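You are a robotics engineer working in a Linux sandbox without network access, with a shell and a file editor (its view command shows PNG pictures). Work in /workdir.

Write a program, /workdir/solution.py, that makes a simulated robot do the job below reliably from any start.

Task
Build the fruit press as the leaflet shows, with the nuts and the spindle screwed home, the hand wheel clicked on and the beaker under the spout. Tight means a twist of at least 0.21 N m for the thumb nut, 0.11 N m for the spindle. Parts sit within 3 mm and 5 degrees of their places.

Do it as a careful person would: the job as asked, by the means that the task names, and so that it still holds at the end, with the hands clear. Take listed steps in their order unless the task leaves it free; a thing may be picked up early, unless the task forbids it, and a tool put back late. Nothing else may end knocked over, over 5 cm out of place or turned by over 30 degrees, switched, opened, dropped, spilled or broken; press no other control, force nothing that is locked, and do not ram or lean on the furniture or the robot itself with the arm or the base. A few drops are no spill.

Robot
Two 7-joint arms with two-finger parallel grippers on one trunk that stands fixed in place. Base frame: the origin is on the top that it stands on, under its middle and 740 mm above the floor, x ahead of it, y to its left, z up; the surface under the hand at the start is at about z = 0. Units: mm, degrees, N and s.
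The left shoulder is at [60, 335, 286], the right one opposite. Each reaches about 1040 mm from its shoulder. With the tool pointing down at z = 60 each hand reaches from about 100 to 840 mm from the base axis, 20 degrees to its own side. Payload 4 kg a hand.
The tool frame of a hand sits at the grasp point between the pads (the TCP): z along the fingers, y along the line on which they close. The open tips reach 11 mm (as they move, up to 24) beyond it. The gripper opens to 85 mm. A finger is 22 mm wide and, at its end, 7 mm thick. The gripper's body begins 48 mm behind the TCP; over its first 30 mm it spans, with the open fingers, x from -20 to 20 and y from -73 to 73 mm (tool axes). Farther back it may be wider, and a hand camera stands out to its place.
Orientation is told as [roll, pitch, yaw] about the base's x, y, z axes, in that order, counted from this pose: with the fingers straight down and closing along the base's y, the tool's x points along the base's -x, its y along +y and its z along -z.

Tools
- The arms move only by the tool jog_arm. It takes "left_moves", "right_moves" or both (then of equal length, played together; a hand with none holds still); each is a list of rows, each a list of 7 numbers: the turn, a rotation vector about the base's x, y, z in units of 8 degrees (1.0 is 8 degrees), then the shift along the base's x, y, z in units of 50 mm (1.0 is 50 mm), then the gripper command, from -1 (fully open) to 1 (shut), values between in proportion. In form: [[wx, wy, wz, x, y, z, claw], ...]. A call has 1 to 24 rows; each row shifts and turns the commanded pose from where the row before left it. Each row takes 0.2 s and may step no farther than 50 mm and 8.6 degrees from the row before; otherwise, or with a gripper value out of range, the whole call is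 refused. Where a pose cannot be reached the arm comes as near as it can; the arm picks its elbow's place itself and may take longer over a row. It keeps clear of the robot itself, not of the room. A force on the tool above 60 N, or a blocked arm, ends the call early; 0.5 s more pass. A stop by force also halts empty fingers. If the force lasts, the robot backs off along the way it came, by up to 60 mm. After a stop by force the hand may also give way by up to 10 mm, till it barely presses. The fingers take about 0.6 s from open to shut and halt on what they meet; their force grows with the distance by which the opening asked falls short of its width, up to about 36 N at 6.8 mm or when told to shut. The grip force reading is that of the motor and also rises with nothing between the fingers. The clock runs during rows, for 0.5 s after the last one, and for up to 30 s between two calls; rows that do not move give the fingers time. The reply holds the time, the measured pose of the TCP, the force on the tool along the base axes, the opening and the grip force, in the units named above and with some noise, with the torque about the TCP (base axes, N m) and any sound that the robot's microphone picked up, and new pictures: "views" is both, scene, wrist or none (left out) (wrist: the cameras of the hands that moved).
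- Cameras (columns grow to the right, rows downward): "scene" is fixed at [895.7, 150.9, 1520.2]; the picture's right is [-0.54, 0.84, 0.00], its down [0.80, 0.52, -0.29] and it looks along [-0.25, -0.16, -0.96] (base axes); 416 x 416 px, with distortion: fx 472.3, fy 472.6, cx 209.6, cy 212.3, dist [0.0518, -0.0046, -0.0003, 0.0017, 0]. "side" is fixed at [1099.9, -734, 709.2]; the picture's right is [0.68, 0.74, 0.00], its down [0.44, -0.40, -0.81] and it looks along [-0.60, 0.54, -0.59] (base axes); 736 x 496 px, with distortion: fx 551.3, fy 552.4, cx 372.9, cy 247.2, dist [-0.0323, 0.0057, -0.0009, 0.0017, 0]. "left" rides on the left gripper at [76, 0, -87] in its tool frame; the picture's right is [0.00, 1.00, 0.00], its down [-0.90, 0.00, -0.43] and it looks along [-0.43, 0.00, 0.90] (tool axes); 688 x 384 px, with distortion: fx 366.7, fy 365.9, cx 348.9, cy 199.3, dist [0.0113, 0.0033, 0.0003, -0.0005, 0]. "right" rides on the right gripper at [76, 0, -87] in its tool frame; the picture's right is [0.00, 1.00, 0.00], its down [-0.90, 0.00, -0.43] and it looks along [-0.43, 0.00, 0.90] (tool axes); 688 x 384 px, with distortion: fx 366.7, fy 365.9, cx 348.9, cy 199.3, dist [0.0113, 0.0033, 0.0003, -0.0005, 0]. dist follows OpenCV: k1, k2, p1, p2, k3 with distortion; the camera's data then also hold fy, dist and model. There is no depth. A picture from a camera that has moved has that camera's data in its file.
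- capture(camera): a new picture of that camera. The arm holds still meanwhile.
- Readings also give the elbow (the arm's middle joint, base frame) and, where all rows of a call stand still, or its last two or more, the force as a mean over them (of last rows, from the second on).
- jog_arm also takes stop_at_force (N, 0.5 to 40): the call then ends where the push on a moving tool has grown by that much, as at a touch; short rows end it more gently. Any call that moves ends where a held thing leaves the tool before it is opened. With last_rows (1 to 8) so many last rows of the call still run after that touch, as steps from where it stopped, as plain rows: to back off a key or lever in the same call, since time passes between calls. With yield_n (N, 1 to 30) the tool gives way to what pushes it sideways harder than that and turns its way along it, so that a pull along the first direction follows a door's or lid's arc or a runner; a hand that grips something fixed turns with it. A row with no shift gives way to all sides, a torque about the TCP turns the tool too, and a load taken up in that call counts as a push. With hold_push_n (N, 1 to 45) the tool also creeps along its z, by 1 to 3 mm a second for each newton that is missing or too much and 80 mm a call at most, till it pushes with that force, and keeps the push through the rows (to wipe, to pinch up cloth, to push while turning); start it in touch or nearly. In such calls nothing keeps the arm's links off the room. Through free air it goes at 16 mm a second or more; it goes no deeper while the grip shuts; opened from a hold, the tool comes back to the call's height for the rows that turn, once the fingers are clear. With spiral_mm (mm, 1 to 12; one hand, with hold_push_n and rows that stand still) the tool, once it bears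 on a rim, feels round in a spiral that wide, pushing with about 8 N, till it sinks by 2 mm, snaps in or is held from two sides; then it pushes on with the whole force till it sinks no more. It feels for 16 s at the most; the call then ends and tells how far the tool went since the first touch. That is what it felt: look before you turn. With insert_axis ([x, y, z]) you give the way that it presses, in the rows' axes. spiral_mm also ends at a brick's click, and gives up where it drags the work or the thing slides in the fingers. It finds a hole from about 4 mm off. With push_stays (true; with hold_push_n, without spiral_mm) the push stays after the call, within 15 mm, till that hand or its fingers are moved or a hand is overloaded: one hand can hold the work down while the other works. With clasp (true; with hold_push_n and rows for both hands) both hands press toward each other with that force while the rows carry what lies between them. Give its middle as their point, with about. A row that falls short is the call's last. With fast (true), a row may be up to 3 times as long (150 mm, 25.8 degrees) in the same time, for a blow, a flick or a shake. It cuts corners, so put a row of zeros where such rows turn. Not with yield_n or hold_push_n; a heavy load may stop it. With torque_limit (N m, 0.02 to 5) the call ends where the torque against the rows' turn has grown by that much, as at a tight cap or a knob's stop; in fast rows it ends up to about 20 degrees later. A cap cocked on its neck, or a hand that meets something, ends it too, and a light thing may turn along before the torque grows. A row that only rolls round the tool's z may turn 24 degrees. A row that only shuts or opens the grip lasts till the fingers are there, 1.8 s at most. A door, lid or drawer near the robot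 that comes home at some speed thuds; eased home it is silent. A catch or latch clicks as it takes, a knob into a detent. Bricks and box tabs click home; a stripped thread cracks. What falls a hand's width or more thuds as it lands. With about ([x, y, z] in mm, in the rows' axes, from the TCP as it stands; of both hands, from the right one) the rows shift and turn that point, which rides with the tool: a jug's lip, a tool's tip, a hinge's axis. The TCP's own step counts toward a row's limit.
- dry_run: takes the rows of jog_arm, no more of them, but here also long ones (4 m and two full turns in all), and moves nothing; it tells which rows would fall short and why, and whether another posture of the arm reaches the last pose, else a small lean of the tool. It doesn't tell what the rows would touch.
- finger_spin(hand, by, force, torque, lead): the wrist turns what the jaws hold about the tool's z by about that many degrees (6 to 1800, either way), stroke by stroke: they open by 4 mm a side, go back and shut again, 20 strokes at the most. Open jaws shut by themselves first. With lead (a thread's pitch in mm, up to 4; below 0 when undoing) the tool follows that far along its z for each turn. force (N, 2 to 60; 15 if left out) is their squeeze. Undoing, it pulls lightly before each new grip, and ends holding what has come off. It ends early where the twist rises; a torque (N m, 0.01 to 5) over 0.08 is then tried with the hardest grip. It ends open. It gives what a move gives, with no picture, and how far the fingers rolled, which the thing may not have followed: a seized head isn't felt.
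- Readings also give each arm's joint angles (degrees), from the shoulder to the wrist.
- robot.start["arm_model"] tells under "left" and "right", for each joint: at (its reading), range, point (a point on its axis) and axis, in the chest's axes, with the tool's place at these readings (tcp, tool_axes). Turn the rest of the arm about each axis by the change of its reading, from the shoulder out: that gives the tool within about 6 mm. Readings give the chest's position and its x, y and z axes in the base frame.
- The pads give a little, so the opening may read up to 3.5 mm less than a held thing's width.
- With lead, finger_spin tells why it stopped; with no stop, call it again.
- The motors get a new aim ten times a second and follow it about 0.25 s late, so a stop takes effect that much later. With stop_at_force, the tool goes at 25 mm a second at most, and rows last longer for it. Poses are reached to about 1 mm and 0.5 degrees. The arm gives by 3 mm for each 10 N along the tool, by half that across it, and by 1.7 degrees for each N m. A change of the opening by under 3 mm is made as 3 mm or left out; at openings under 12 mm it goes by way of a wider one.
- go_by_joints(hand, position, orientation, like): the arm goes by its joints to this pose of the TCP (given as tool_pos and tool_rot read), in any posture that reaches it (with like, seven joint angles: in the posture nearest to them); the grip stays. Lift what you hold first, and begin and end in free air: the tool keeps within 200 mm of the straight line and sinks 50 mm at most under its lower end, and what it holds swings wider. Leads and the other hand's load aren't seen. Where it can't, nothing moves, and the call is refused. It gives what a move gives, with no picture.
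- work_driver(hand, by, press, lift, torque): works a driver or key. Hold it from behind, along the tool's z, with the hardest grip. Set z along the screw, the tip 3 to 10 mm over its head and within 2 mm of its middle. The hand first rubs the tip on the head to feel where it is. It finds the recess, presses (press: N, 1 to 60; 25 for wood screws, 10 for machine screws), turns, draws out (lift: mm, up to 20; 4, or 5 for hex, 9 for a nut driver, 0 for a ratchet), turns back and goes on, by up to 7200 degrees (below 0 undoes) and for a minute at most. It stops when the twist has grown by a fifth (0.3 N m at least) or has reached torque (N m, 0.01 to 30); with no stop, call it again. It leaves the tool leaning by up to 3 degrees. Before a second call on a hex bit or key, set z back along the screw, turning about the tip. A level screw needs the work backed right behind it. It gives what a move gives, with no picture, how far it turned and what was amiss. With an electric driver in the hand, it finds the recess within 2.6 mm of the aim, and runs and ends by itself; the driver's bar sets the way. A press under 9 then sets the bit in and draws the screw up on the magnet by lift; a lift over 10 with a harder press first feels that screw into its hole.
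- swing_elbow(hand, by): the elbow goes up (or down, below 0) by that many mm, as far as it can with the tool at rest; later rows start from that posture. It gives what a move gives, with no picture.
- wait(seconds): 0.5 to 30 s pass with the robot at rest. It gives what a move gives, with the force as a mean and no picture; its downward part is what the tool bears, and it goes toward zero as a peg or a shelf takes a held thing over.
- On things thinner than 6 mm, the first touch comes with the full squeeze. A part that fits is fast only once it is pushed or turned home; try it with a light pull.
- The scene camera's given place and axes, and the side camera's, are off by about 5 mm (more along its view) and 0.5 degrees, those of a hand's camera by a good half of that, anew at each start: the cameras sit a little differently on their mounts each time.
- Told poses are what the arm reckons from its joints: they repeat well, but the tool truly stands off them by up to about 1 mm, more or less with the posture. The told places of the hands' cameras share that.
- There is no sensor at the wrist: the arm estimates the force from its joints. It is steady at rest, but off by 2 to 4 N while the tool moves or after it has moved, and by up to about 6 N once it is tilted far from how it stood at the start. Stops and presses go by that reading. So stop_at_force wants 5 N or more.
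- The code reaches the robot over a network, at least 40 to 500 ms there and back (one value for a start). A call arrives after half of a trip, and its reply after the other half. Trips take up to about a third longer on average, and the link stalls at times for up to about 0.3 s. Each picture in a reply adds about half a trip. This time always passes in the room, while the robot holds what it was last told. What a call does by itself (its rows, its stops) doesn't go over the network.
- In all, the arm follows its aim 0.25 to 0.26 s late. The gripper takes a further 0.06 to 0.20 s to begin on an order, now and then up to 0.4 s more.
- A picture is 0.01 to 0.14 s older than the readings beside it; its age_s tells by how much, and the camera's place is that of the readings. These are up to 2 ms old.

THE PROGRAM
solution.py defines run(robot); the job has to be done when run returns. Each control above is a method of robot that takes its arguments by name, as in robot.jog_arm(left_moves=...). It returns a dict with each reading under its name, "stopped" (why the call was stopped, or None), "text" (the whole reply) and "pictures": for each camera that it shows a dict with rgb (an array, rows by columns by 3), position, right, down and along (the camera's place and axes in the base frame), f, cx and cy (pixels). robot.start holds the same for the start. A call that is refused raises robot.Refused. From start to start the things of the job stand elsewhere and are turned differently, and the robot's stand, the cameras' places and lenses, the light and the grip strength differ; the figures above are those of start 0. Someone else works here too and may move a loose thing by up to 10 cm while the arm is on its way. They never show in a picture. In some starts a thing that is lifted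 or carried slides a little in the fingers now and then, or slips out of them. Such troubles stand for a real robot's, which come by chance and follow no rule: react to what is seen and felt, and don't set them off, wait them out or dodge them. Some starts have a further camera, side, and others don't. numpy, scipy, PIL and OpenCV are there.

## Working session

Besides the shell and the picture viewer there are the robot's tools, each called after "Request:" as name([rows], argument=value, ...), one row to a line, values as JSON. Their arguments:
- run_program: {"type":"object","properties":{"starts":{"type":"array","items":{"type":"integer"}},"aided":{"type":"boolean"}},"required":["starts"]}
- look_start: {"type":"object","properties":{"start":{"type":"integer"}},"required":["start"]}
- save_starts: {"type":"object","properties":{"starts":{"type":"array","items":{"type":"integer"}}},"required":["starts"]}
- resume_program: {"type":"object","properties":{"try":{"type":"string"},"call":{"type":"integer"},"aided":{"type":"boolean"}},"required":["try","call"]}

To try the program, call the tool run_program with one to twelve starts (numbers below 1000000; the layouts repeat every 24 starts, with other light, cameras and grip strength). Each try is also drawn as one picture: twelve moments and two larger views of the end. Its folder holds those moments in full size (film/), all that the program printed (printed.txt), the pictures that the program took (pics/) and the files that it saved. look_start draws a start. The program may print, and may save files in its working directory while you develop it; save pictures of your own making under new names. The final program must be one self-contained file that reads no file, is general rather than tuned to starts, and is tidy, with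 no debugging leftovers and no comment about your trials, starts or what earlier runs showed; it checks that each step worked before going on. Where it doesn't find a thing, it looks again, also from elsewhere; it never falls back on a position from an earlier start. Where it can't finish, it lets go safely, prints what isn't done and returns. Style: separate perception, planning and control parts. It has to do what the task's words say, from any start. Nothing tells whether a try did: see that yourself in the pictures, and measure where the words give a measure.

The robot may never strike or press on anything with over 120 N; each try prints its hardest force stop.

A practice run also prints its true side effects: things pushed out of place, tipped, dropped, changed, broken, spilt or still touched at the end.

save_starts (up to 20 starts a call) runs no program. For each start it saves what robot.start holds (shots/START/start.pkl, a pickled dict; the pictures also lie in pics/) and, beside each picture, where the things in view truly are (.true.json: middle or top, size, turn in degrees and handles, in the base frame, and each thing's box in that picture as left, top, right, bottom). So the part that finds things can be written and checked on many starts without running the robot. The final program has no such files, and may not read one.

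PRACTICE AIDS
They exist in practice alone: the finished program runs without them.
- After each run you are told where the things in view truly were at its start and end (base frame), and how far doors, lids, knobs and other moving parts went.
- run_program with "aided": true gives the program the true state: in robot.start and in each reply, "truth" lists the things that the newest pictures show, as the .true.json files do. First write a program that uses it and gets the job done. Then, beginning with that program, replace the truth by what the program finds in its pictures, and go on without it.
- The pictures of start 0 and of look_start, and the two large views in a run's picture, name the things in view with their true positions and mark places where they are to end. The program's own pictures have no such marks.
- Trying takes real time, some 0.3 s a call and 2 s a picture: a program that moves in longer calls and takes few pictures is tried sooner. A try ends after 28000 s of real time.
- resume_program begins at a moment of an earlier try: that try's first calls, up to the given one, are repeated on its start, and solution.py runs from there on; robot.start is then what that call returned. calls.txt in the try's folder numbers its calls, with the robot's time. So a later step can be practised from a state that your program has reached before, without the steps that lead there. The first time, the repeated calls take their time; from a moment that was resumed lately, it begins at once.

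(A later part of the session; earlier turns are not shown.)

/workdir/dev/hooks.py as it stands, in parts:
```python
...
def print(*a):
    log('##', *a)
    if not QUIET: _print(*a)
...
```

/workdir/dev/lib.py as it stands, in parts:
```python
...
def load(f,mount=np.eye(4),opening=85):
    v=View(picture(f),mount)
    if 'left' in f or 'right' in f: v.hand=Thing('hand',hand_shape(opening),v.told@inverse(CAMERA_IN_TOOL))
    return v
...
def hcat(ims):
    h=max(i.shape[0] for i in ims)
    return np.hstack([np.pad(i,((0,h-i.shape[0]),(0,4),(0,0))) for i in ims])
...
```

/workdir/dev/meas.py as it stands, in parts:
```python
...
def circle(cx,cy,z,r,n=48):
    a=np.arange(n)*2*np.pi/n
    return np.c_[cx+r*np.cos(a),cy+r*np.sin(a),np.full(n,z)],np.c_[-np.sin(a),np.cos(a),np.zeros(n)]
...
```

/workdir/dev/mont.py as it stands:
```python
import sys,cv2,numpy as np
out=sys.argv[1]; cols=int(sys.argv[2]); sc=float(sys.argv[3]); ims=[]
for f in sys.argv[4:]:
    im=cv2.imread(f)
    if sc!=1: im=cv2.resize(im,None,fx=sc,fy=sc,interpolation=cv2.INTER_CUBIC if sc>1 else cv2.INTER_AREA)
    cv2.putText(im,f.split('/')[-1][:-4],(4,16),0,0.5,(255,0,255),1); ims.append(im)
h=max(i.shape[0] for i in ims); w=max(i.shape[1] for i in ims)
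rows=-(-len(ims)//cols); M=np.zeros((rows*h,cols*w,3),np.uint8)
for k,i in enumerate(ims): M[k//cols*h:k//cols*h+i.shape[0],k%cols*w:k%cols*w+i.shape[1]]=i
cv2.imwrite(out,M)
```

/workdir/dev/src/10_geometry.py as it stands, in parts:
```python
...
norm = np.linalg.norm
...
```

```bash
cd /workdir/dev; python3 mont.py /workdir/tmp/a.png 5 0.42 /workdir/runs/003_start21/pics/0{05,08,10,12,15,17,19,22,24,29,32,34,37}_right.png /workdir/runs/004_start21/pics/0{02,06,08,10,13,15}_right.png; cat meas.py | head -40; cat /workdir/tmp/f1.txt | head -20
```

```text
import sys,json; sys.path.insert(0,'/workdir/dev')
from base import *
np.set_printoptions(suppress=True,precision=2,linewidth=150)
def load(f):
    p=json.load(open(f+'.json')); p['rgb']=cv2.imread(f+'.png'); return Cam(p)
def ortho(c,o,u,v,ur,vr,s=6,grid=10,label=''):
    """u to the right, v up"""
    U,V=np.meshgrid(np.arange(ur[0],ur[1],1/s),np.arange(vr[1],vr[0],-1/s))
    P=np.array(o,float)+U[...,None]*np.array(u,float)+V[...,None]*np.array(v,float)
    m=c.project(P).astype(np.float32)
    im=cv2.remap(c.rgb,m[...,0],m[...,1],cv2.INTER_CUBIC)
    ov=im.copy()
    for a in range(int(np.ceil(ur[0]/grid)*grid),int(ur[1]),grid):
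        x=int(round((a-ur[0])*s)); cv2.line(ov,(x,0),(x,im.shape[0]),(255,0,0),1)
    for a in range(int(np.ceil(vr[0]/grid)*grid),int(vr[1]),grid):
        y=int(round((vr[1]-a)*s)); cv2.line(ov,(0,y),(im.shape[1],y),(255,0,0),1)
    im=cv2.addWeighted(im,.7,ov,.3,0)
    for a in range(int(np.ceil(ur[0]/grid)*grid),int(ur[1]),grid):
        cv2.putText(im,str(a),(int(round((a-ur[0])*s))+1,10),0,.35,(255,0,0),1)
    for a in range(int(np.ceil(vr[0]/grid)*grid),int(vr[1]),grid):
        cv2.putText(im,str(a),(1,int(round((vr[1]-a)*s))-2),0,.35,(255,0,0),1)
    cv2.putText(im,label,(30,im.shape[0]-5),0,.5,(255,0,255),1)
    return im
def hcat(ims):
    h=max(i.shape[0] for i in ims)
    return np.hstack([np.pad(i,((0,h-i.shape[0]),(0,4),(0,0))) for i in ims])
def vcat(ims):
    w=max(i.shape[1] for i in ims)
    return np.vstack([np.pad(i,((0,4),(0,w-i.shape[1]),(0,0))) for i in ims])
import copy
from scipy.optimize import least_squares
def corrected(c,d):
    c=copy.copy(c); c.pos=c.pos+np.array(d[:3])@c.R; c.R=Rot.from_rotvec(d[3:6],degrees=True).as_matrix().T@c.R
    if len(d)>6: c.K=c.K.copy(); c.K[0,0]*=1+d[6]/100; c.K[1,1]*=1+d[6]/100
    return c
def circle(cx,cy,z,r,n=48):
    a=np.arange(n)*2*np.pi/n
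    return np.c_[cx+r*np.cos(a),cy+r*np.sin(a),np.full(n,z)],np.c_[-np.sin(a),np.cos(a),np.zeros(n)]
def seg(a,b,n):
    a=np.array(a,float);b=np.array(b,float);t=(np.arange(n)+1)/(n+1)
21 cal5:base stLe30 stLe20 stLe20 stL18 stL12 stL12 stL6 stL0 blL6 brL6 plL0 beL0 nuL0 nuL0 spL0 whL0 beL17 | calls 273 t 554 [722. 106. 128.] cpu 16
0 cal5:base stRe10 stRe0 stR0 stR0 stR0 stR0 stR0 stR0 blR6 brR6 plR0 beR0 nuR0 nuR0 spR0 whR0 beR17 | calls 271 t 540 [718. 110. 127.] cpu 16
1 cal5:base stLe30 stLe20 stL18 stL18 stL12 stL12 stL6 stL0 blL6 brL6 plL0 beL0 nuL0 nuL0 spL0 whL0 beL17 | calls 273 t 551 [717. 108. 129.] cpu 15
2 cal5:base stLe30 stLe20 stLe20 stLe20 stL18 stL6 reLe20 stL6 reLe20 stL6 blL6 brL6 plL0 beL8 nuL0 nuL0 spL0 whL0 beL17 | calls 295 t 589 [721. 108. 149.] cpu 20
3 cal5:black stLe30 stLe20 stLe20 stL18 stL12 stL12 stL0 reLe10 stL0 blL6 brL6 plL0 beL16 nuL0 nuL0 spL0 whL0 beL17 | calls 288 t 576 [726. 106. 133.] cpu 20
4 cal5:base stLe38 stLe30 stLe20 stL18 stL12 stL12 stL6 stL0 blL6 brL6 plL0 beL8 nuL0 nuL0 spL0 whL0 beL17 | calls 275 t 557 [722. 104. 129.] cpu 19
5 cal5:base stLe20 stLe10 stLe10 stL12 stL6 stL6 stL0 stL0 blL6 brL6 plL0 beL8 nuL0 nuL0 spL0 whL0 beL17 | calls 268 t 538 [721. 106. 128.] cpu 15
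6 cal5:base stLe20 stLe20 stLe10 stL18 stL12 stL12 stL0 stL0 blL6 brL6 plL0 beL8 nuL0 nuL0 spL0 whL0 beL17 | calls 271 t 547 [718. 103. 129.] cpu 19
7 cal5:base stLe30 stLe20 stLe20 stL18 stL12 stL12 stL6 stL0 blL6 brL6 plL0 beL0 nuL0 nuL0 spL0 whL0 beL17 | calls 270 t 546 [718. 107. 128.] cpu 16
8 cal5:base stLe38 stLe30 stLe20 stL18 stL12 stL12 stL6 stL0 blL6 brL6 plL0 beL0 nuL0 nuL0 spL0 whL0 beL17 | calls 275 t 555 [718. 105. 129.] cpu 19
9 cal5:base stLe30 stLe30 stLe20 stLe20 stL18 stL12 stL6 reLe20 stL6 blL6 brL6 plL10 beL8 nuL0 nuL0 spL0 whL0 beL21 | calls 289 t 578 [716. 110. 148.] cpu 19
10 cal5:base stLe30 stLe20 stL18 stL18 stL12 stL12 stL6 stL0 blL6 brL6 plL0 beL8 nuL0 nuL0 spL0 whL0 beL17 | calls 269 t 540 [717. 107. 128.] cpu 14
```

View /workdir/tmp/a.png

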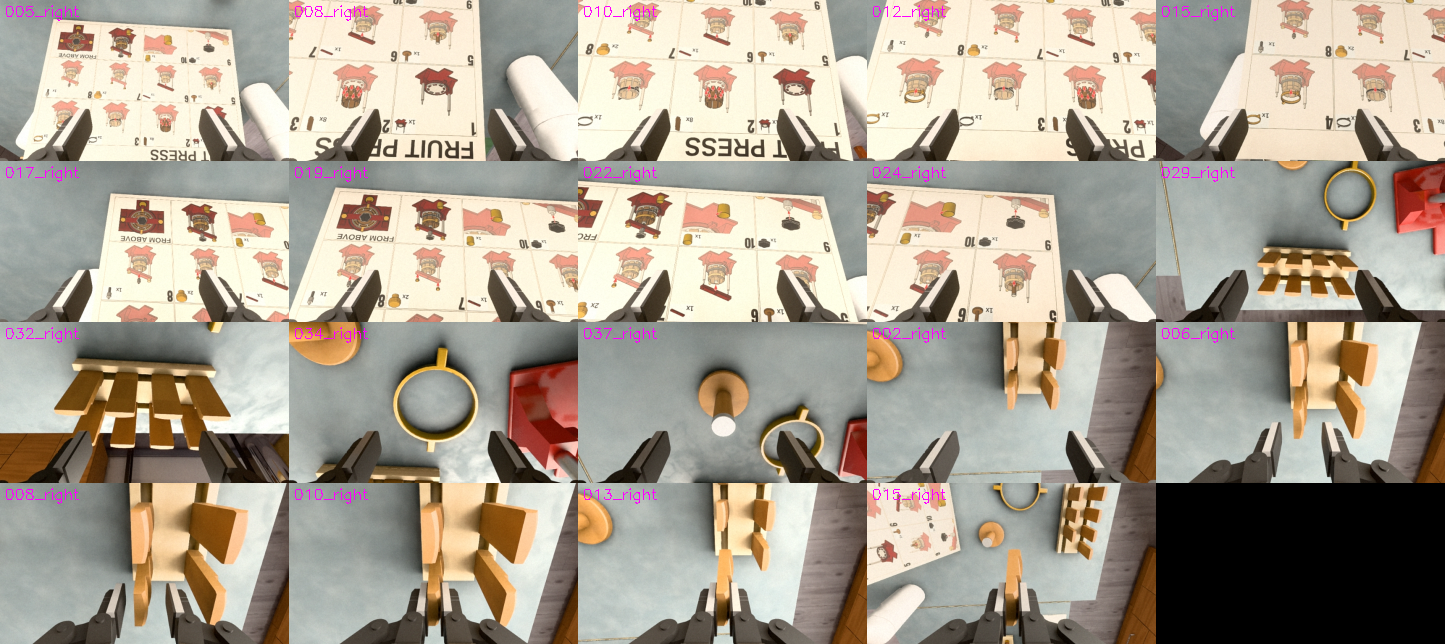

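```bash
cd /workdir/dev; python3 - <<'EOF'
from lib import *
a=load('/workdir/runs/003_start21/pics/017_right').rgb[...,::-1]; b=load('/workdir/runs/003_start21/pics/022_right').rgb[...,::-1]
z=lambda im,s: cv2.resize(im[::-1,::-1],None,fx=s,fy=s,interpolation=cv2.INTER_CUBIC).clip(0,255).astype(np.uint8)
cv2.imwrite('/workdir/tmp/a.png',hcat([z(a[75:205,260:400],6),z(b[60:200,90:400],3)]))
print(json.load(open('/workdir/runs/003_start21/pics/017_right.json')))
EOF
cat ex1.py | head -30
```

```text
{'position': [403.2, 203.2, 283.4], 'right': [0.0196, -0.9998, -0.0025], 'down': [-0.7941, -0.0171, 0.6075], 'along': [-0.6075, -0.0099, -0.7942], 'f': 366.7, 'cx': 348.9, 'cy': 199.3, 'fy': 365.9, 'dist': [0.0113, 0.0033, 0.0003, -0.0005, 0], 'model': 'radial', 'age_s': 0.027}
def run(robot):
    L=Arm(robot,'left');Rr=Arm(robot,'right')
    Rr.go([450,-250,380],rpy_to_R([0,0,-90]))
    print(Rr.last['text'])
    Rr.go([400,-150,380],rpy_to_R([0,0,-179]))
    for y,(x,z),d in [(50,(225,130),330),(-90,(190,190),190),(0,(190,190),190),(100,(190,190),190),(200,(190,190),190),(200,(250,85),250),(100,(250,85),230),(0,(250,85),200),(-90,(250,85),200)]:
        p,R=view_pose([x,y,z],d,-179,20 if z>100 else 12)
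        Rr.go(p,R); Rr.snap()
    Rr.go([400,-100,380],rpy_to_R([0,0,-90]))
    Rr.go([450,-100,380],rpy_to_R([0,0,0]))
    for t,d,pi in [([670,-70,60],260,-25),([670,-70,60],220,15),([504,26,8],220,0),([404,-104,50],220,0)]:
        p,R=view_pose(t,d,0,pi); Rr.go(p,R); Rr.snap()
    Rr.go([450,-300,380],rpy_to_R([0,0,0]))
    L.go([374,454,400])
    for t,d,pi in [([505,252,80],370,-25),([505,252,80],370,0)]:
        p,R=view_pose(t,d,10,pi); L.go(p,R); L.snap()
    L.go([450,550,400],rpy_to_R([0,0,0]))
    for t,d,pi in [([444,632,60],200,0),([444,632,60],200,30),([585,620,15],180,0),([585,600,15],200,35),([600,500,12],180,0),([716,513,10],240,0)]:
        p,R=view_pose(t,d,0,pi); L.go(p,R); L.snap()
```

View /workdir/tmp/a.png

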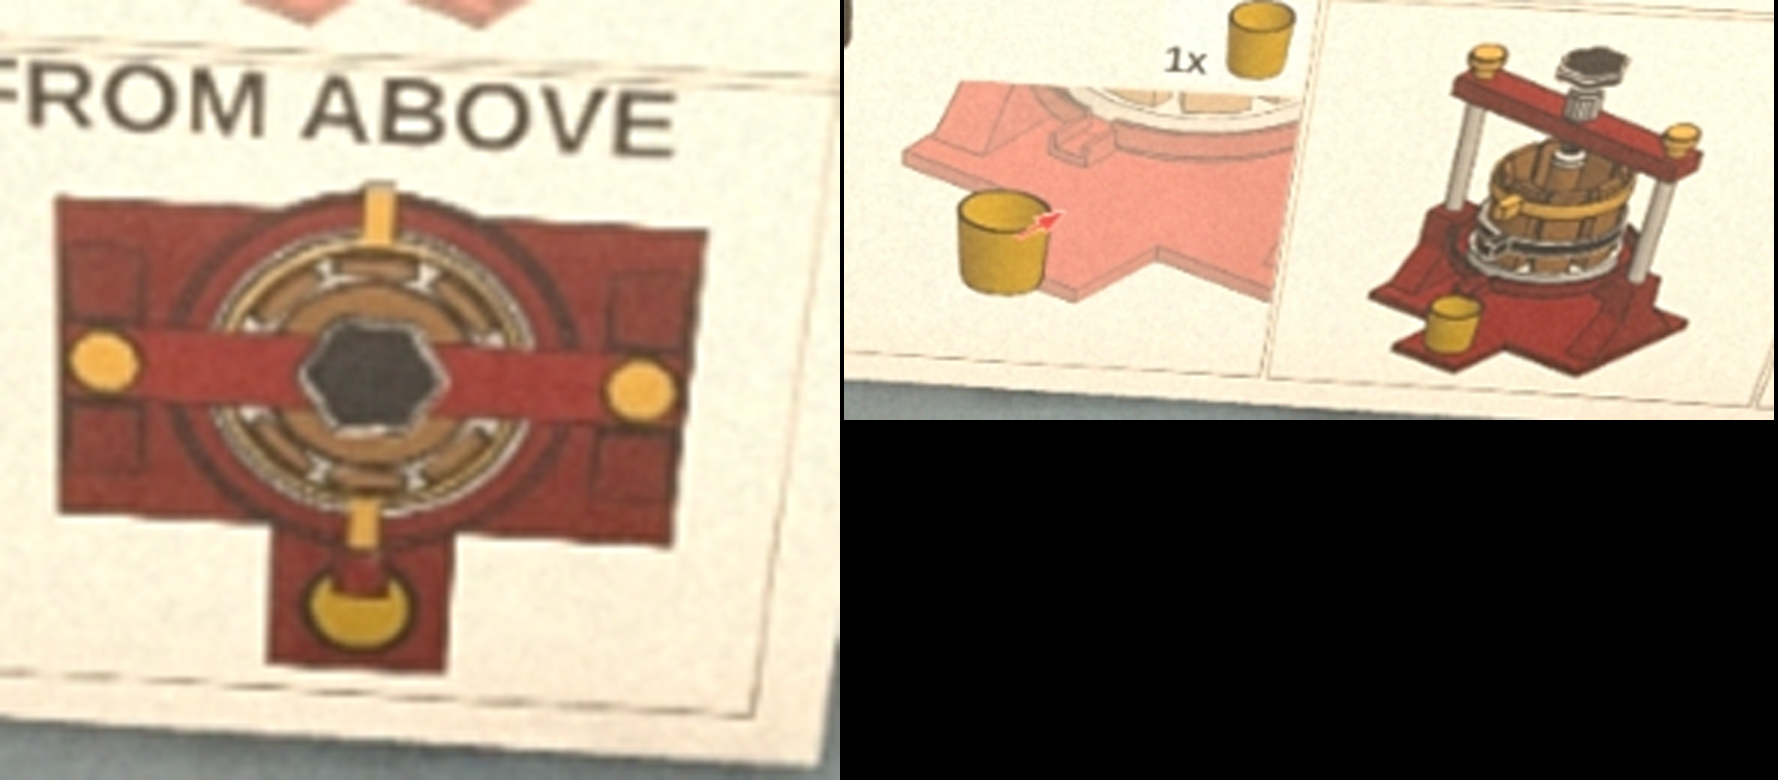

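```bash
cd /workdir/dev; python3 - <<'EOF'
from lib import *
px=np.array([(55,196),(710,229),(57,512),(673,547),(267,663),(445,674),(270,525),(455,535),(104,362),(641,390)],float)
w=np.array([(-70,-120),(-70,120),(70,-120),(70,120),(138,-36),(138,36),(70,-36),(70,36),(0,-102),(0,102)],float)
H,_=cv2.findHomography(px,w); print((cv2.perspectiveTransform(px[None],H)[0]-w).round(1).T)
im=cv2.imread('/workdir/tmp/a.png')[:,:840]
S=np.array([[0,8,320],[8,0,-480],[0,0,1.]])
o=cv2.warpPerspective(im,S@H,(640,700),flags=cv2.INTER_CUBIC)
g=o.astype(float)[...,1]
ys,xs=np.nonzero(cv2.Canny(cv2.GaussianBlur((g>105).astype(np.uint8)*255,(0,0),1),50,100))
P=np.c_[(ys+480)/8,(xs-320)/8]; P=P[(norm(P-[107,0],axis=1)<25)&(norm(P-[107,0],axis=1)>16)&((P[:,0]>103)|(abs(P[:,1])>15))]
print(least_squares(lambda v:norm(P-v[:2],axis=1)-v[2],[107,0,20],loss='soft_l1').x)
for r in (20,24): cv2.circle(o,(320,107*8-480),r*8,(255,0,0),1)
cv2.imwrite('/workdir/tmp/b.png',o)
EOF
```

```text
[[-0.2  0.   0.1  0.1 -0.4 -0.2  0.5  0.3  0.1 -0.2]
 [ 0.2  0.  -0.4  0.4  0.3  0.  -0.4 -0.   0.3 -0.4]]
[107.07   0.19  18.72]
```

View /workdir/tmp/b.png

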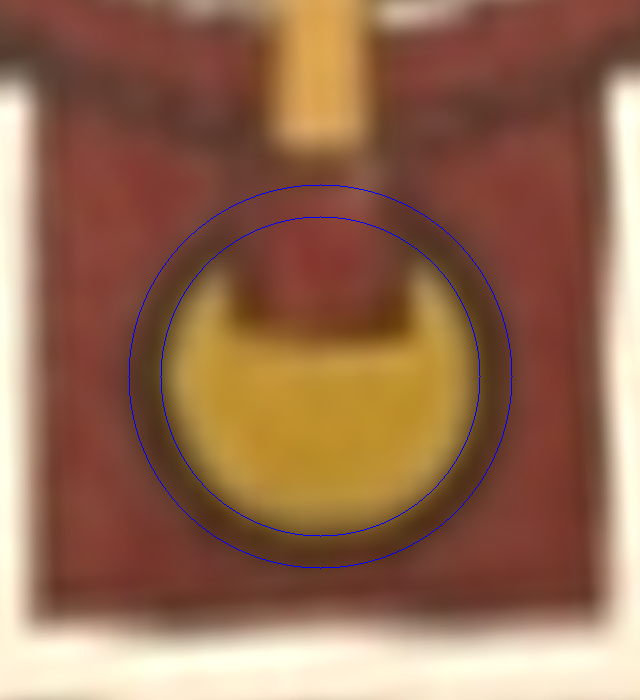

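```bash
cd /workdir/dev; wc -l src/*; cat src/10_geometry.py; cat src/20_kit.py
```

```text
  242 src/10_geometry.py
  172 src/20_kit.py
  350 src/30_perception.py
  176 src/40_planning.py
  120 src/50_control.py
  244 src/60_job.py
 1304 total
"""Builds the fruit press that the leaflet shows.

The file has six parts: geometry, the kit, perception, planning, control and the job.
Lengths are in mm, angles in degrees and forces in N. A pose is a 4 x 4 matrix.
"""
from dataclasses import dataclass
from functools import cached_property, lru_cache
from itertools import product

import cv2
import numpy as np
from scipy.optimize import least_squares
from scipy.spatial import ConvexHull, cKDTree
from scipy.spatial.transform import Rotation


# ======================================================================================
# Geometry
# ======================================================================================

inverse = np.linalg.inv
norm = np.linalg.norm


def shift(x=0.0, y=0.0, z=0.0):
    pose = np.eye(4)
    pose[:3, 3] = x, y, z
    return pose


def turn(x=0.0, y=0.0, z=0.0):
    """The pose that turns by a rotation vector."""
    pose = np.eye(4)
    pose[:3, :3] = Rotation.from_rotvec([x, y, z], degrees=True).as_matrix()
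    return pose


def nudge(amounts):
    """The pose made of three shifts and a rotation vector."""
    return shift(*amounts[:3]) @ turn(*amounts[3:])


def moved(pose, points):
    return np.asarray(points) @ pose[:3, :3].T + pose[:3, 3]


def step_between(start, end):
    """The shift and the rotation vector, in the outer axes, that lead from one pose to another."""
    rotation = Rotation.from_matrix(end[:3, :3] @ start[:3, :3].T)
    return end[:3, 3] - start[:3, 3], rotation.as_rotvec(degrees=True)


def blend(start, end, share):
    offset, rotation = step_between(start, end)
    pose = turn(*rotation * share) @ start
    pose[:3, 3] = start[:3, 3] + offset * share
    return pose


def bearing(vector):
    return np.degrees(np.arctan2(vector[1], vector[0]))


def heading(pose):
    return bearing(pose[:3, 0])


def angle_between(a, b):
    return np.degrees(np.arctan2(norm(np.cross(a, b)), np.dot(a, b)))


def wrapped(angle, period=360.0):
    return (angle + period / 2) % period - period / 2


def unit(vectors):
    return vectors / np.maximum(norm(vectors, axis=-1, keepdims=True), 1e-9)


def ramp(values, zero, one):
    return np.clip((values - zero) / (one - zero), 0.0, 1.0)


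def disc(radius, x=0.0, y=0.0, sides=24):
    angles = (np.arange(sides) + 0.5) * 2 * np.pi / sides
    corner = radius * 3 / (2 + np.cos(np.pi / sides))
    return np.c_[x + corner * np.cos(angles), y + corner * np.sin(angles)]


def oblong(x0, x1, y0, y1):
    return np.array([[x0, y0], [x1, y0], [x1, y1], [x0, y1]], float)


def spun(outline, angle):
    return outline @ turn(z=angle)[:2, :2].T


def along_lines(starts, ends, step, short=0.0):
    """Evenly spaced points on straight lines, with the direction and the length each stands for.

    A short line is taken for a piece of an arc and gets its middle only.
    """
    lengths = norm(ends - starts, axis=1)
    counts = np.where(lengths > max(short, step), np.round(lengths / step), 1).astype(int)
    line = np.repeat(np.arange(len(starts)), counts)
    share = np.concatenate([(np.arange(n) + 0.5) / n for n in counts])
    spans = (ends - starts)[line]
    return starts[line] + spans * share[:, None], unit(spans), (lengths / counts)[line]


class Solid:
    """A convex body lofted through (outline, height) levels, less the holes cut into it."""

    def __init__(self, material, *levels, holes=()):
        self.material = material
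        self.holes = holes
        self.rings = np.array([np.c_[outline, np.full(len(outline), z)] for outline, z in levels])
        corners = self.rings.reshape(-1, 3)
        planes = np.unique(ConvexHull(corners).equations.round(5), axis=0)
        self.normals, self.offsets = planes[:, :3], planes[:, 3]
        self.middle = (corners.min(0) + corners.max(0)) / 2
        self.radius = norm(corners - self.middle, axis=1).max()

    def shifted(self, offset):
        levels = [(ring[:, :2], ring[0, 2]) for ring in self.rings + offset]
        return Solid(self.material, *levels, holes=[hole.shifted(offset) for hole in self.holes])

    def distance(self, points):
        """About how far points lie outside the body; negative inside."""
        distance = (points @ self.normals.T + self.offsets).max(1)
        for hole in self.holes:
            sides = np.abs(hole.normals[:, 2]) < 0.99
            heights = hole.rings[:, 0, 2]
            within = (points[:, 2] > heights.min() - 1e-3) & (points[:, 2] < heights.max() + 1e-3)
            room = -(points @ hole.normals[sides].T + hole.offsets[sides]).max(1)
            distance = np.where(within, np.maximum(distance, room), distance)
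        return distance

    def _span(self, origin, directions):
        rates = directions @ self.normals.T
        rates[np.abs(rates) < 1e-9] = 1e-9
        depths = -(self.normals @ origin + self.offsets) / rates
        entries, exits = np.where(rates < 0, depths, -np.inf), np.where(rates > 0, depths, np.inf)
        return (entries.max(1), exits.min(1),
                self.normals[entries.argmax(1)], self.normals[exits.argmin(1)])

    def cast(self, origin, directions):
        """How far along each ray the body begins (infinite for a miss), and its normal there."""
        depth, end, normal, _ = self._span(origin, directions)
        for hole in self.holes:
            enter, leave, _, wall = hole._span(origin, directions)
            through = (enter < depth + 1e-2) & (leave > depth)
            depth = np.where(through, leave, depth)
            normal = np.where(through[:, None], -wall, normal)
        return np.where((depth < end - 1e-2) & (depth > 0), depth, np.inf), normal

    def lines(self):
        """Starts and ends of the edges of the body and of its holes."""
        starts = [self.rings.reshape(-1, 3), self.rings[:-1].reshape(-1, 3)]
        ends = [np.roll(self.rings, -1, axis=1).reshape(-1, 3), self.rings[1:].reshape(-1, 3)]
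        for hole in self.holes:
            first, last = hole.lines()
            starts.append(first)
            ends.append(last)
        return np.vstack(starts), np.vstack(ends)

    def skin(self, step):
        """Points all over the surface."""
        rings = [along_lines(ring, np.roll(ring, -1, axis=0), step)[0] for ring in self.rings]
        for lower, upper in zip(self.rings, self.rings[1:]):
            count = int(np.ceil((upper[0, 2] - lower[0, 2]) / step))
            for share in np.arange(1, count) / count:
                ring = lower + (upper - lower) * share
                rings.append(along_lines(ring, np.roll(ring, -1, axis=0), step)[0])
        for ring in self.rings[[0, -1]]:
            xs, ys = (np.arange(low + step / 2, high, step)
                      for low, high in zip(ring.min(0)[:2], ring.max(0)[:2]))
            rings.append(np.array([[x, y, ring[0, 2]] for x in xs for y in ys]).reshape(-1, 3))
        points = np.vstack(rings + [hole.skin(step) for hole in self.holes])
        return points[np.abs(self.distance(points)) < 0.01]


def prism(material, outline, bottom, top, holes=()):
    return Solid(material, (outline, bottom), (outline, top), holes=holes)


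def bore(outline, bottom, top):
    return prism(None, outline, bottom, top)


class Shape:
    """The solids that make up one rigid thing."""

    def __init__(self, *solids):
        self.solids = solids

    def distance(self, points):
        return np.min([solid.distance(points) for solid in self.solids], axis=0)

    @cached_property
    def edges(self):
        starts, ends = (np.vstack(part) for part in zip(*(s.lines() for s in self.solids)))
        return along_lines(starts, ends, 2.5, 8.6)

    @cached_property
    def skin(self):
        points = np.vstack([solid.skin(4.0) for solid in self.solids])
        return points[self.distance(points) > -0.01]

    @cached_property
    def corners(self):
        points = np.vstack([solid.rings.reshape(-1, 3) for solid in self.solids])
        return points[ConvexHull(points).vertices]

    @cached_property
    def middle(self):
        return (self.corners.min(0) + self.corners.max(0)) / 2

    @cached_property
    def radius(self):
        return norm(self.corners - self.middle, axis=1).max()


@dataclass(eq=False)
class Thing:
    name: str
    shape: Shape
    pose: np.ndarray

    @property
    def middle(self):
        return moved(self.pose, self.shape.middle)

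    @property
    def skin(self):
        return moved(self.pose, self.shape.skin)

    def distance(self, points):
        return self.shape.distance(moved(inverse(self.pose), points))

    def at(self, pose):
        return Thing(self.name, self.shape, pose)
# ======================================================================================
# The kit: the shapes of the parts and of the hand, and where the leaflet puts each part.
# A part's frame lies in the middle of its underside, z up. The base's x points to the spout.
# ======================================================================================

PLATE_TOP, SLOT_RADIUS, TENON = 90.0, 51.0, 14.0
ROD_OFFSET, ROD_TOP, STUD_TOP, BEAM_TOP = 102.0, 215.0, 246.0, 235.0
TONGUE_TOP = 12.0


def base_shape():
    slots = [bore(spun(oblong(45.3, 56.7, -12.7, 12.7), 45 * k), 88.5, 89.5) for k in range(8)]
    solids = [
        prism("enamel", oblong(-69.9, 69.9, -119.7, 119.7), 3, 8.5),
        prism("enamel", oblong(69.9, 137.8, -35.7, 35.7), 3, 8.5),
        prism("enamel", disc(78.1, sides=48), 68, 88, [bore(disc(74, sides=48), 76, 88)]),
        prism("enamel", oblong(76, 101, -11, 11), 66, 82, [bore(oblong(70, 101, -7, 7), 74, 82)]),
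        prism("enamel", disc(64.2, sides=48), 74, 88.5),
        prism("steel", disc(64.2, sides=48), 88.5, 89.5, slots),
    ]
    for y in (-ROD_OFFSET, ROD_OFFSET):
        post = oblong(-17, 17, y - 13.4, y + 13.4)
        solids += [
            Solid("enamel", (oblong(-55.5, 55.5, y - 13.4, y + 13.4), 8.5), (post, 52)),
            prism("enamel", post, 52, 87),
            prism("enamel", oblong(-14, 14, 0.8 * y - 8, 0.8 * y + 8), 60, 78),
            prism("steel", disc(7.95, 0, y), 87, ROD_TOP - 0.5),
            prism("steel", disc(3.9, 0, y, 16), ROD_TOP - 0.5, STUD_TOP - 2),
        ]
    return Shape(*solids)


def stave_shape():
    """A stave's round face looks along its x."""
    def section(radius):
        ys = np.linspace(-15.8, 15.8, 7)
        return np.vstack([np.c_[np.sqrt(radius ** 2 - ys ** 2) - SLOT_RADIUS, ys], [[-8.1, 15.8], [-8.1, -15.8]]])
    return Shape(prism("wood", oblong(-5, 5, -11.8, 11.8), 0, TENON),
                 prism("wood", section(58.9), TENON, 34), prism("wood", section(55.9), 34, 78),
                 Solid("wood", (section(52.9), 78), (section(52.9), 99.8), (section(51), 101.8)))


def hoop_shape(material, inner, outer, height):
    ring = prism(material, disc(outer, sides=48), 0, height, [bore(disc(inner, sides=48), 0, height)])
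    lug = oblong(outer - 1, outer + 20.4, -5.6, 5.6)
    return Shape(ring, *(prism(material, spun(lug, angle), 0.5, 14.7) for angle in (0, 180)))


def knob(material, radius, bottom, top, bevel, x=0.0, y=0.0, sides=24):
    """A round body with a bevelled upper rim."""
    return Solid(material, *((disc(r, x, y, sides), z) for r, z in
                             ((radius, bottom), (radius, top - bevel), (radius - bevel, top))))


def wheel_shape():
    lobes = [knob("black", 10.9, 18.8, 29, 2.4, *spun(np.array([17.9, 0]), 60 * k), 18) for k in range(6)]
    return Shape(prism("black", disc(12), 0, 18.8), knob("black", 25.4, 18.8, 29, 2.4), *lobes)


BASE = base_shape()
STAVE = stave_shape()
BLACK_HOOP = hoop_shape("black", 56.9, 61.3, 15.2)
BRASS_HOOP = hoop_shape("brass", 54.1, 58.2, 15.9)
PLUNGER = Shape(prism("wood", disc(41.7, sides=36), 0, 11.3), prism("wood", disc(13), 11.3, 96),
                knob("steel", 13.4, 96, 102, 1))
BEAM = Shape(prism("red", oblong(-15.8, 15.8, -116.7, 116.7), 0.3, 19.7,
                   [bore(disc(8.3), 0.3, 19.7)] + [bore(disc(4.4, 0, y, 16), 0.3, 19.7) for y in (-102, 102)]))
NUT = Shape(prism("brass", disc(8.5), 0, 13.6), knob("brass", 14.55, 13.6, 24, 1.6))
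SPINDLE = Shape(prism("steel", disc(8), 0, 43), knob("steel", 13.85, 43, 69.2, 1.2),
                knob("steel", 5, 69.2, 83.3, 1.5, sides=16))
WHEEL = wheel_shape()
BEAKER = Shape(Solid("brass", (disc(20.5), 0), (disc(23.7), 47.3),
                     holes=[Solid(None, (disc(19), 3), (disc(21.9), 47.3))]))
RACK = Shape(prism("pale", oblong(-45, 45, -105, 105), 0, 19,
                   [bore(oblong(x - 6, x + 6, -105, 105), 6, 19) for x in (-28, 28)]))
BLOCK = Shape(prism("pale", oblong(-30, 30, -30, 30), 0, 47.3, [bore(disc(8.5), 4.3, 47.3)]))

RACK_SEATS = [shift(x, y, 6) for x in (-28, 28) for y in (-78, -26, 26, 78)]
BLOCK_SEAT = shift(z=4.3)
FULL_RACK = Shape(*RACK.solids, *(s.shifted(seat[:3, 3]) for seat in RACK_SEATS for s in STAVE.solids))
FULL_BLOCK = Shape(*BLOCK.solids, *(s.shifted(BLOCK_SEAT[:3, 3]) for s in SPINDLE.solids))


def tip_reach(opening):
    """How far the finger tips reach beyond the tool's frame."""
    return 24.5 - 13.5 * (opening / 85) ** 2


@lru_cache(maxsize=None)
def hand_shape(opening):
    """The gripper with its camera and wrist, in the tool's frame."""
    half, tip = opening / 2, tip_reach(opening)
    solids = [
        prism("hand", oblong(-20, 20, -42, 42), -100, -48),
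        prism("hand", disc(38, sides=12), -150, -100),
        prism("hand", oblong(-55, -20, -17, 17), -120, -80),
        prism("hand", oblong(-45, 88, -50, 50), -215, -150),
        prism("hand", disc(48, sides=12), -350, -215),
        prism("camera", oblong(30, 96, -45, 45), -150, -79),
    ]
    for side in (-1, 1):
        def across(x, inner, outer):
            return oblong(-x, x, *sorted([side * inner, side * outer]))
        knuckle = max(62.0, half + 31)
        solids += [
            Solid("hand", (across(11, half, half + 13), tip - 38), (across(11, half, half + 7), tip)),
            Solid("hand", (across(20, 12, knuckle), -66), (across(20, half + 2, half + 33), tip - 46),
                  (across(14, half + 6, half + 15), tip - 32)),
            Solid("hand", (across(20, 12, 42), -82), (across(20, 12, knuckle), -66)),
        ]
    return Shape(*solids)


FINGERS_DOWN = np.diag([1.0, -1.0, -1.0, 1.0])
CAMERA_IN_TOOL = shift(76, 0, -86) @ turn(y=-25.5) @ turn(z=90)


@dataclass(frozen=True, eq=False)
class Grasp:
    tool: np.ndarray        # the tool's pose in the part's frame
    point: tuple            # where the pads press, in the part's frame
    width: float
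    spare: float            # how much wider the fingers stand before and after
    cost: float


def grasps(point, bearings, width, bite, spare, leans=(0,), cost=0.0):
    """Grasps from above with the tips reaching `bite` past a point, leaning about the closing line."""
    return [Grasp(shift(*point) @ turn(z=angle) @ turn(y=lean) @ FINGERS_DOWN @ shift(z=bite - tip_reach(width)),
                  point, width, spare, cost + abs(lean) / 15)
            for angle, lean in product(bearings, leans)]


def both_ways(*leans):
    return (0, *leans, *(-lean for lean in leans))


@dataclass(frozen=True, eq=False)
class Kind:
    shape: Shape
    period: float           # the turn after which it looks the same; 0 if it is round
    grasps: list
    look: float             # how far above the grasp the hand looks at it
    lift: float             # how far it is lifted straight up from where it waits
    entry: float            # how far above its seat it first meets the press
    hover: float            # and how far above its seat it is checked before it goes down


KINDS = {
    "stave": Kind(STAVE, 360, grasps((-3, 0, 92), (90, -90), 10, 10, 10, both_ways(6, 12, 18))
                  + grasps((-3.5, 0, 91), (0, 180), 32, 9, 7, both_ways(10, 20, 30, 38), 1), 65, 32, TENON, 112),
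    "black hoop": Kind(BLACK_HOOP, 180, grasps((-76, 0, 10), (0,), 12, 6, 14, (-6, -12)), 130, 30, 70, 100),
    "brass hoop": Kind(BRASS_HOOP, 180, grasps((-73, 0, 10), (0,), 12, 6, 14, (-6, -12)), 130, 30, 24, 55),
    "plunger": Kind(PLUNGER, 0, grasps((0, 0, 88), (0,), 26, 10, 12, both_ways(10, 20, 30)), 70, 32, 90, 115),
    "beam": Kind(BEAM, 180, grasps((0, 0, 12), (90,), 32, 6, 14, both_ways(8, 16, 24)), 150, 30, 30, 65),
    "nut": Kind(NUT, 0, grasps((0, 0, 18), (0,), 30, 12, 12), 70, 30, 10, 45),
    "spindle": Kind(SPINDLE, 0, grasps((0, 0, 56), (0,), 28, 8, 12), 70, 55, 43, 75),
    "wheel": Kind(WHEEL, 60, grasps((0, 0, 22), (0,), 52.6, 13, 16), 70, 30, 15, 60),
    "beaker": Kind(BEAKER, 0, grasps((4, 0, 37), (0,), 45.5, 10, 12, (13, 17, 21, 25)), 70, 30, 0, 25),
}

STAVE_SEATS = [turn(z=45 * k) @ shift(SLOT_RADIUS, 0, PLATE_TOP - TENON) for k in (6, 2, 0, 4, 1, 7, 3, 5)]
SEATS = {
    "black hoop": [shift(z=110)],
    "brass hoop": [shift(z=154)],
    "plunger": [shift(z=PLATE_TOP)],
    "beam": [shift(z=ROD_TOP)],
    "nut": [shift(0, y, BEAM_TOP) for y in (-ROD_OFFSET, ROD_OFFSET)],
    "spindle": [shift(z=BEAM_TOP - 43)],
    "wheel": [shift(z=BEAM_TOP + 26) @ turn(z=30)],
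    "beaker": [shift(107, 0, TONGUE_TOP)],
}
```

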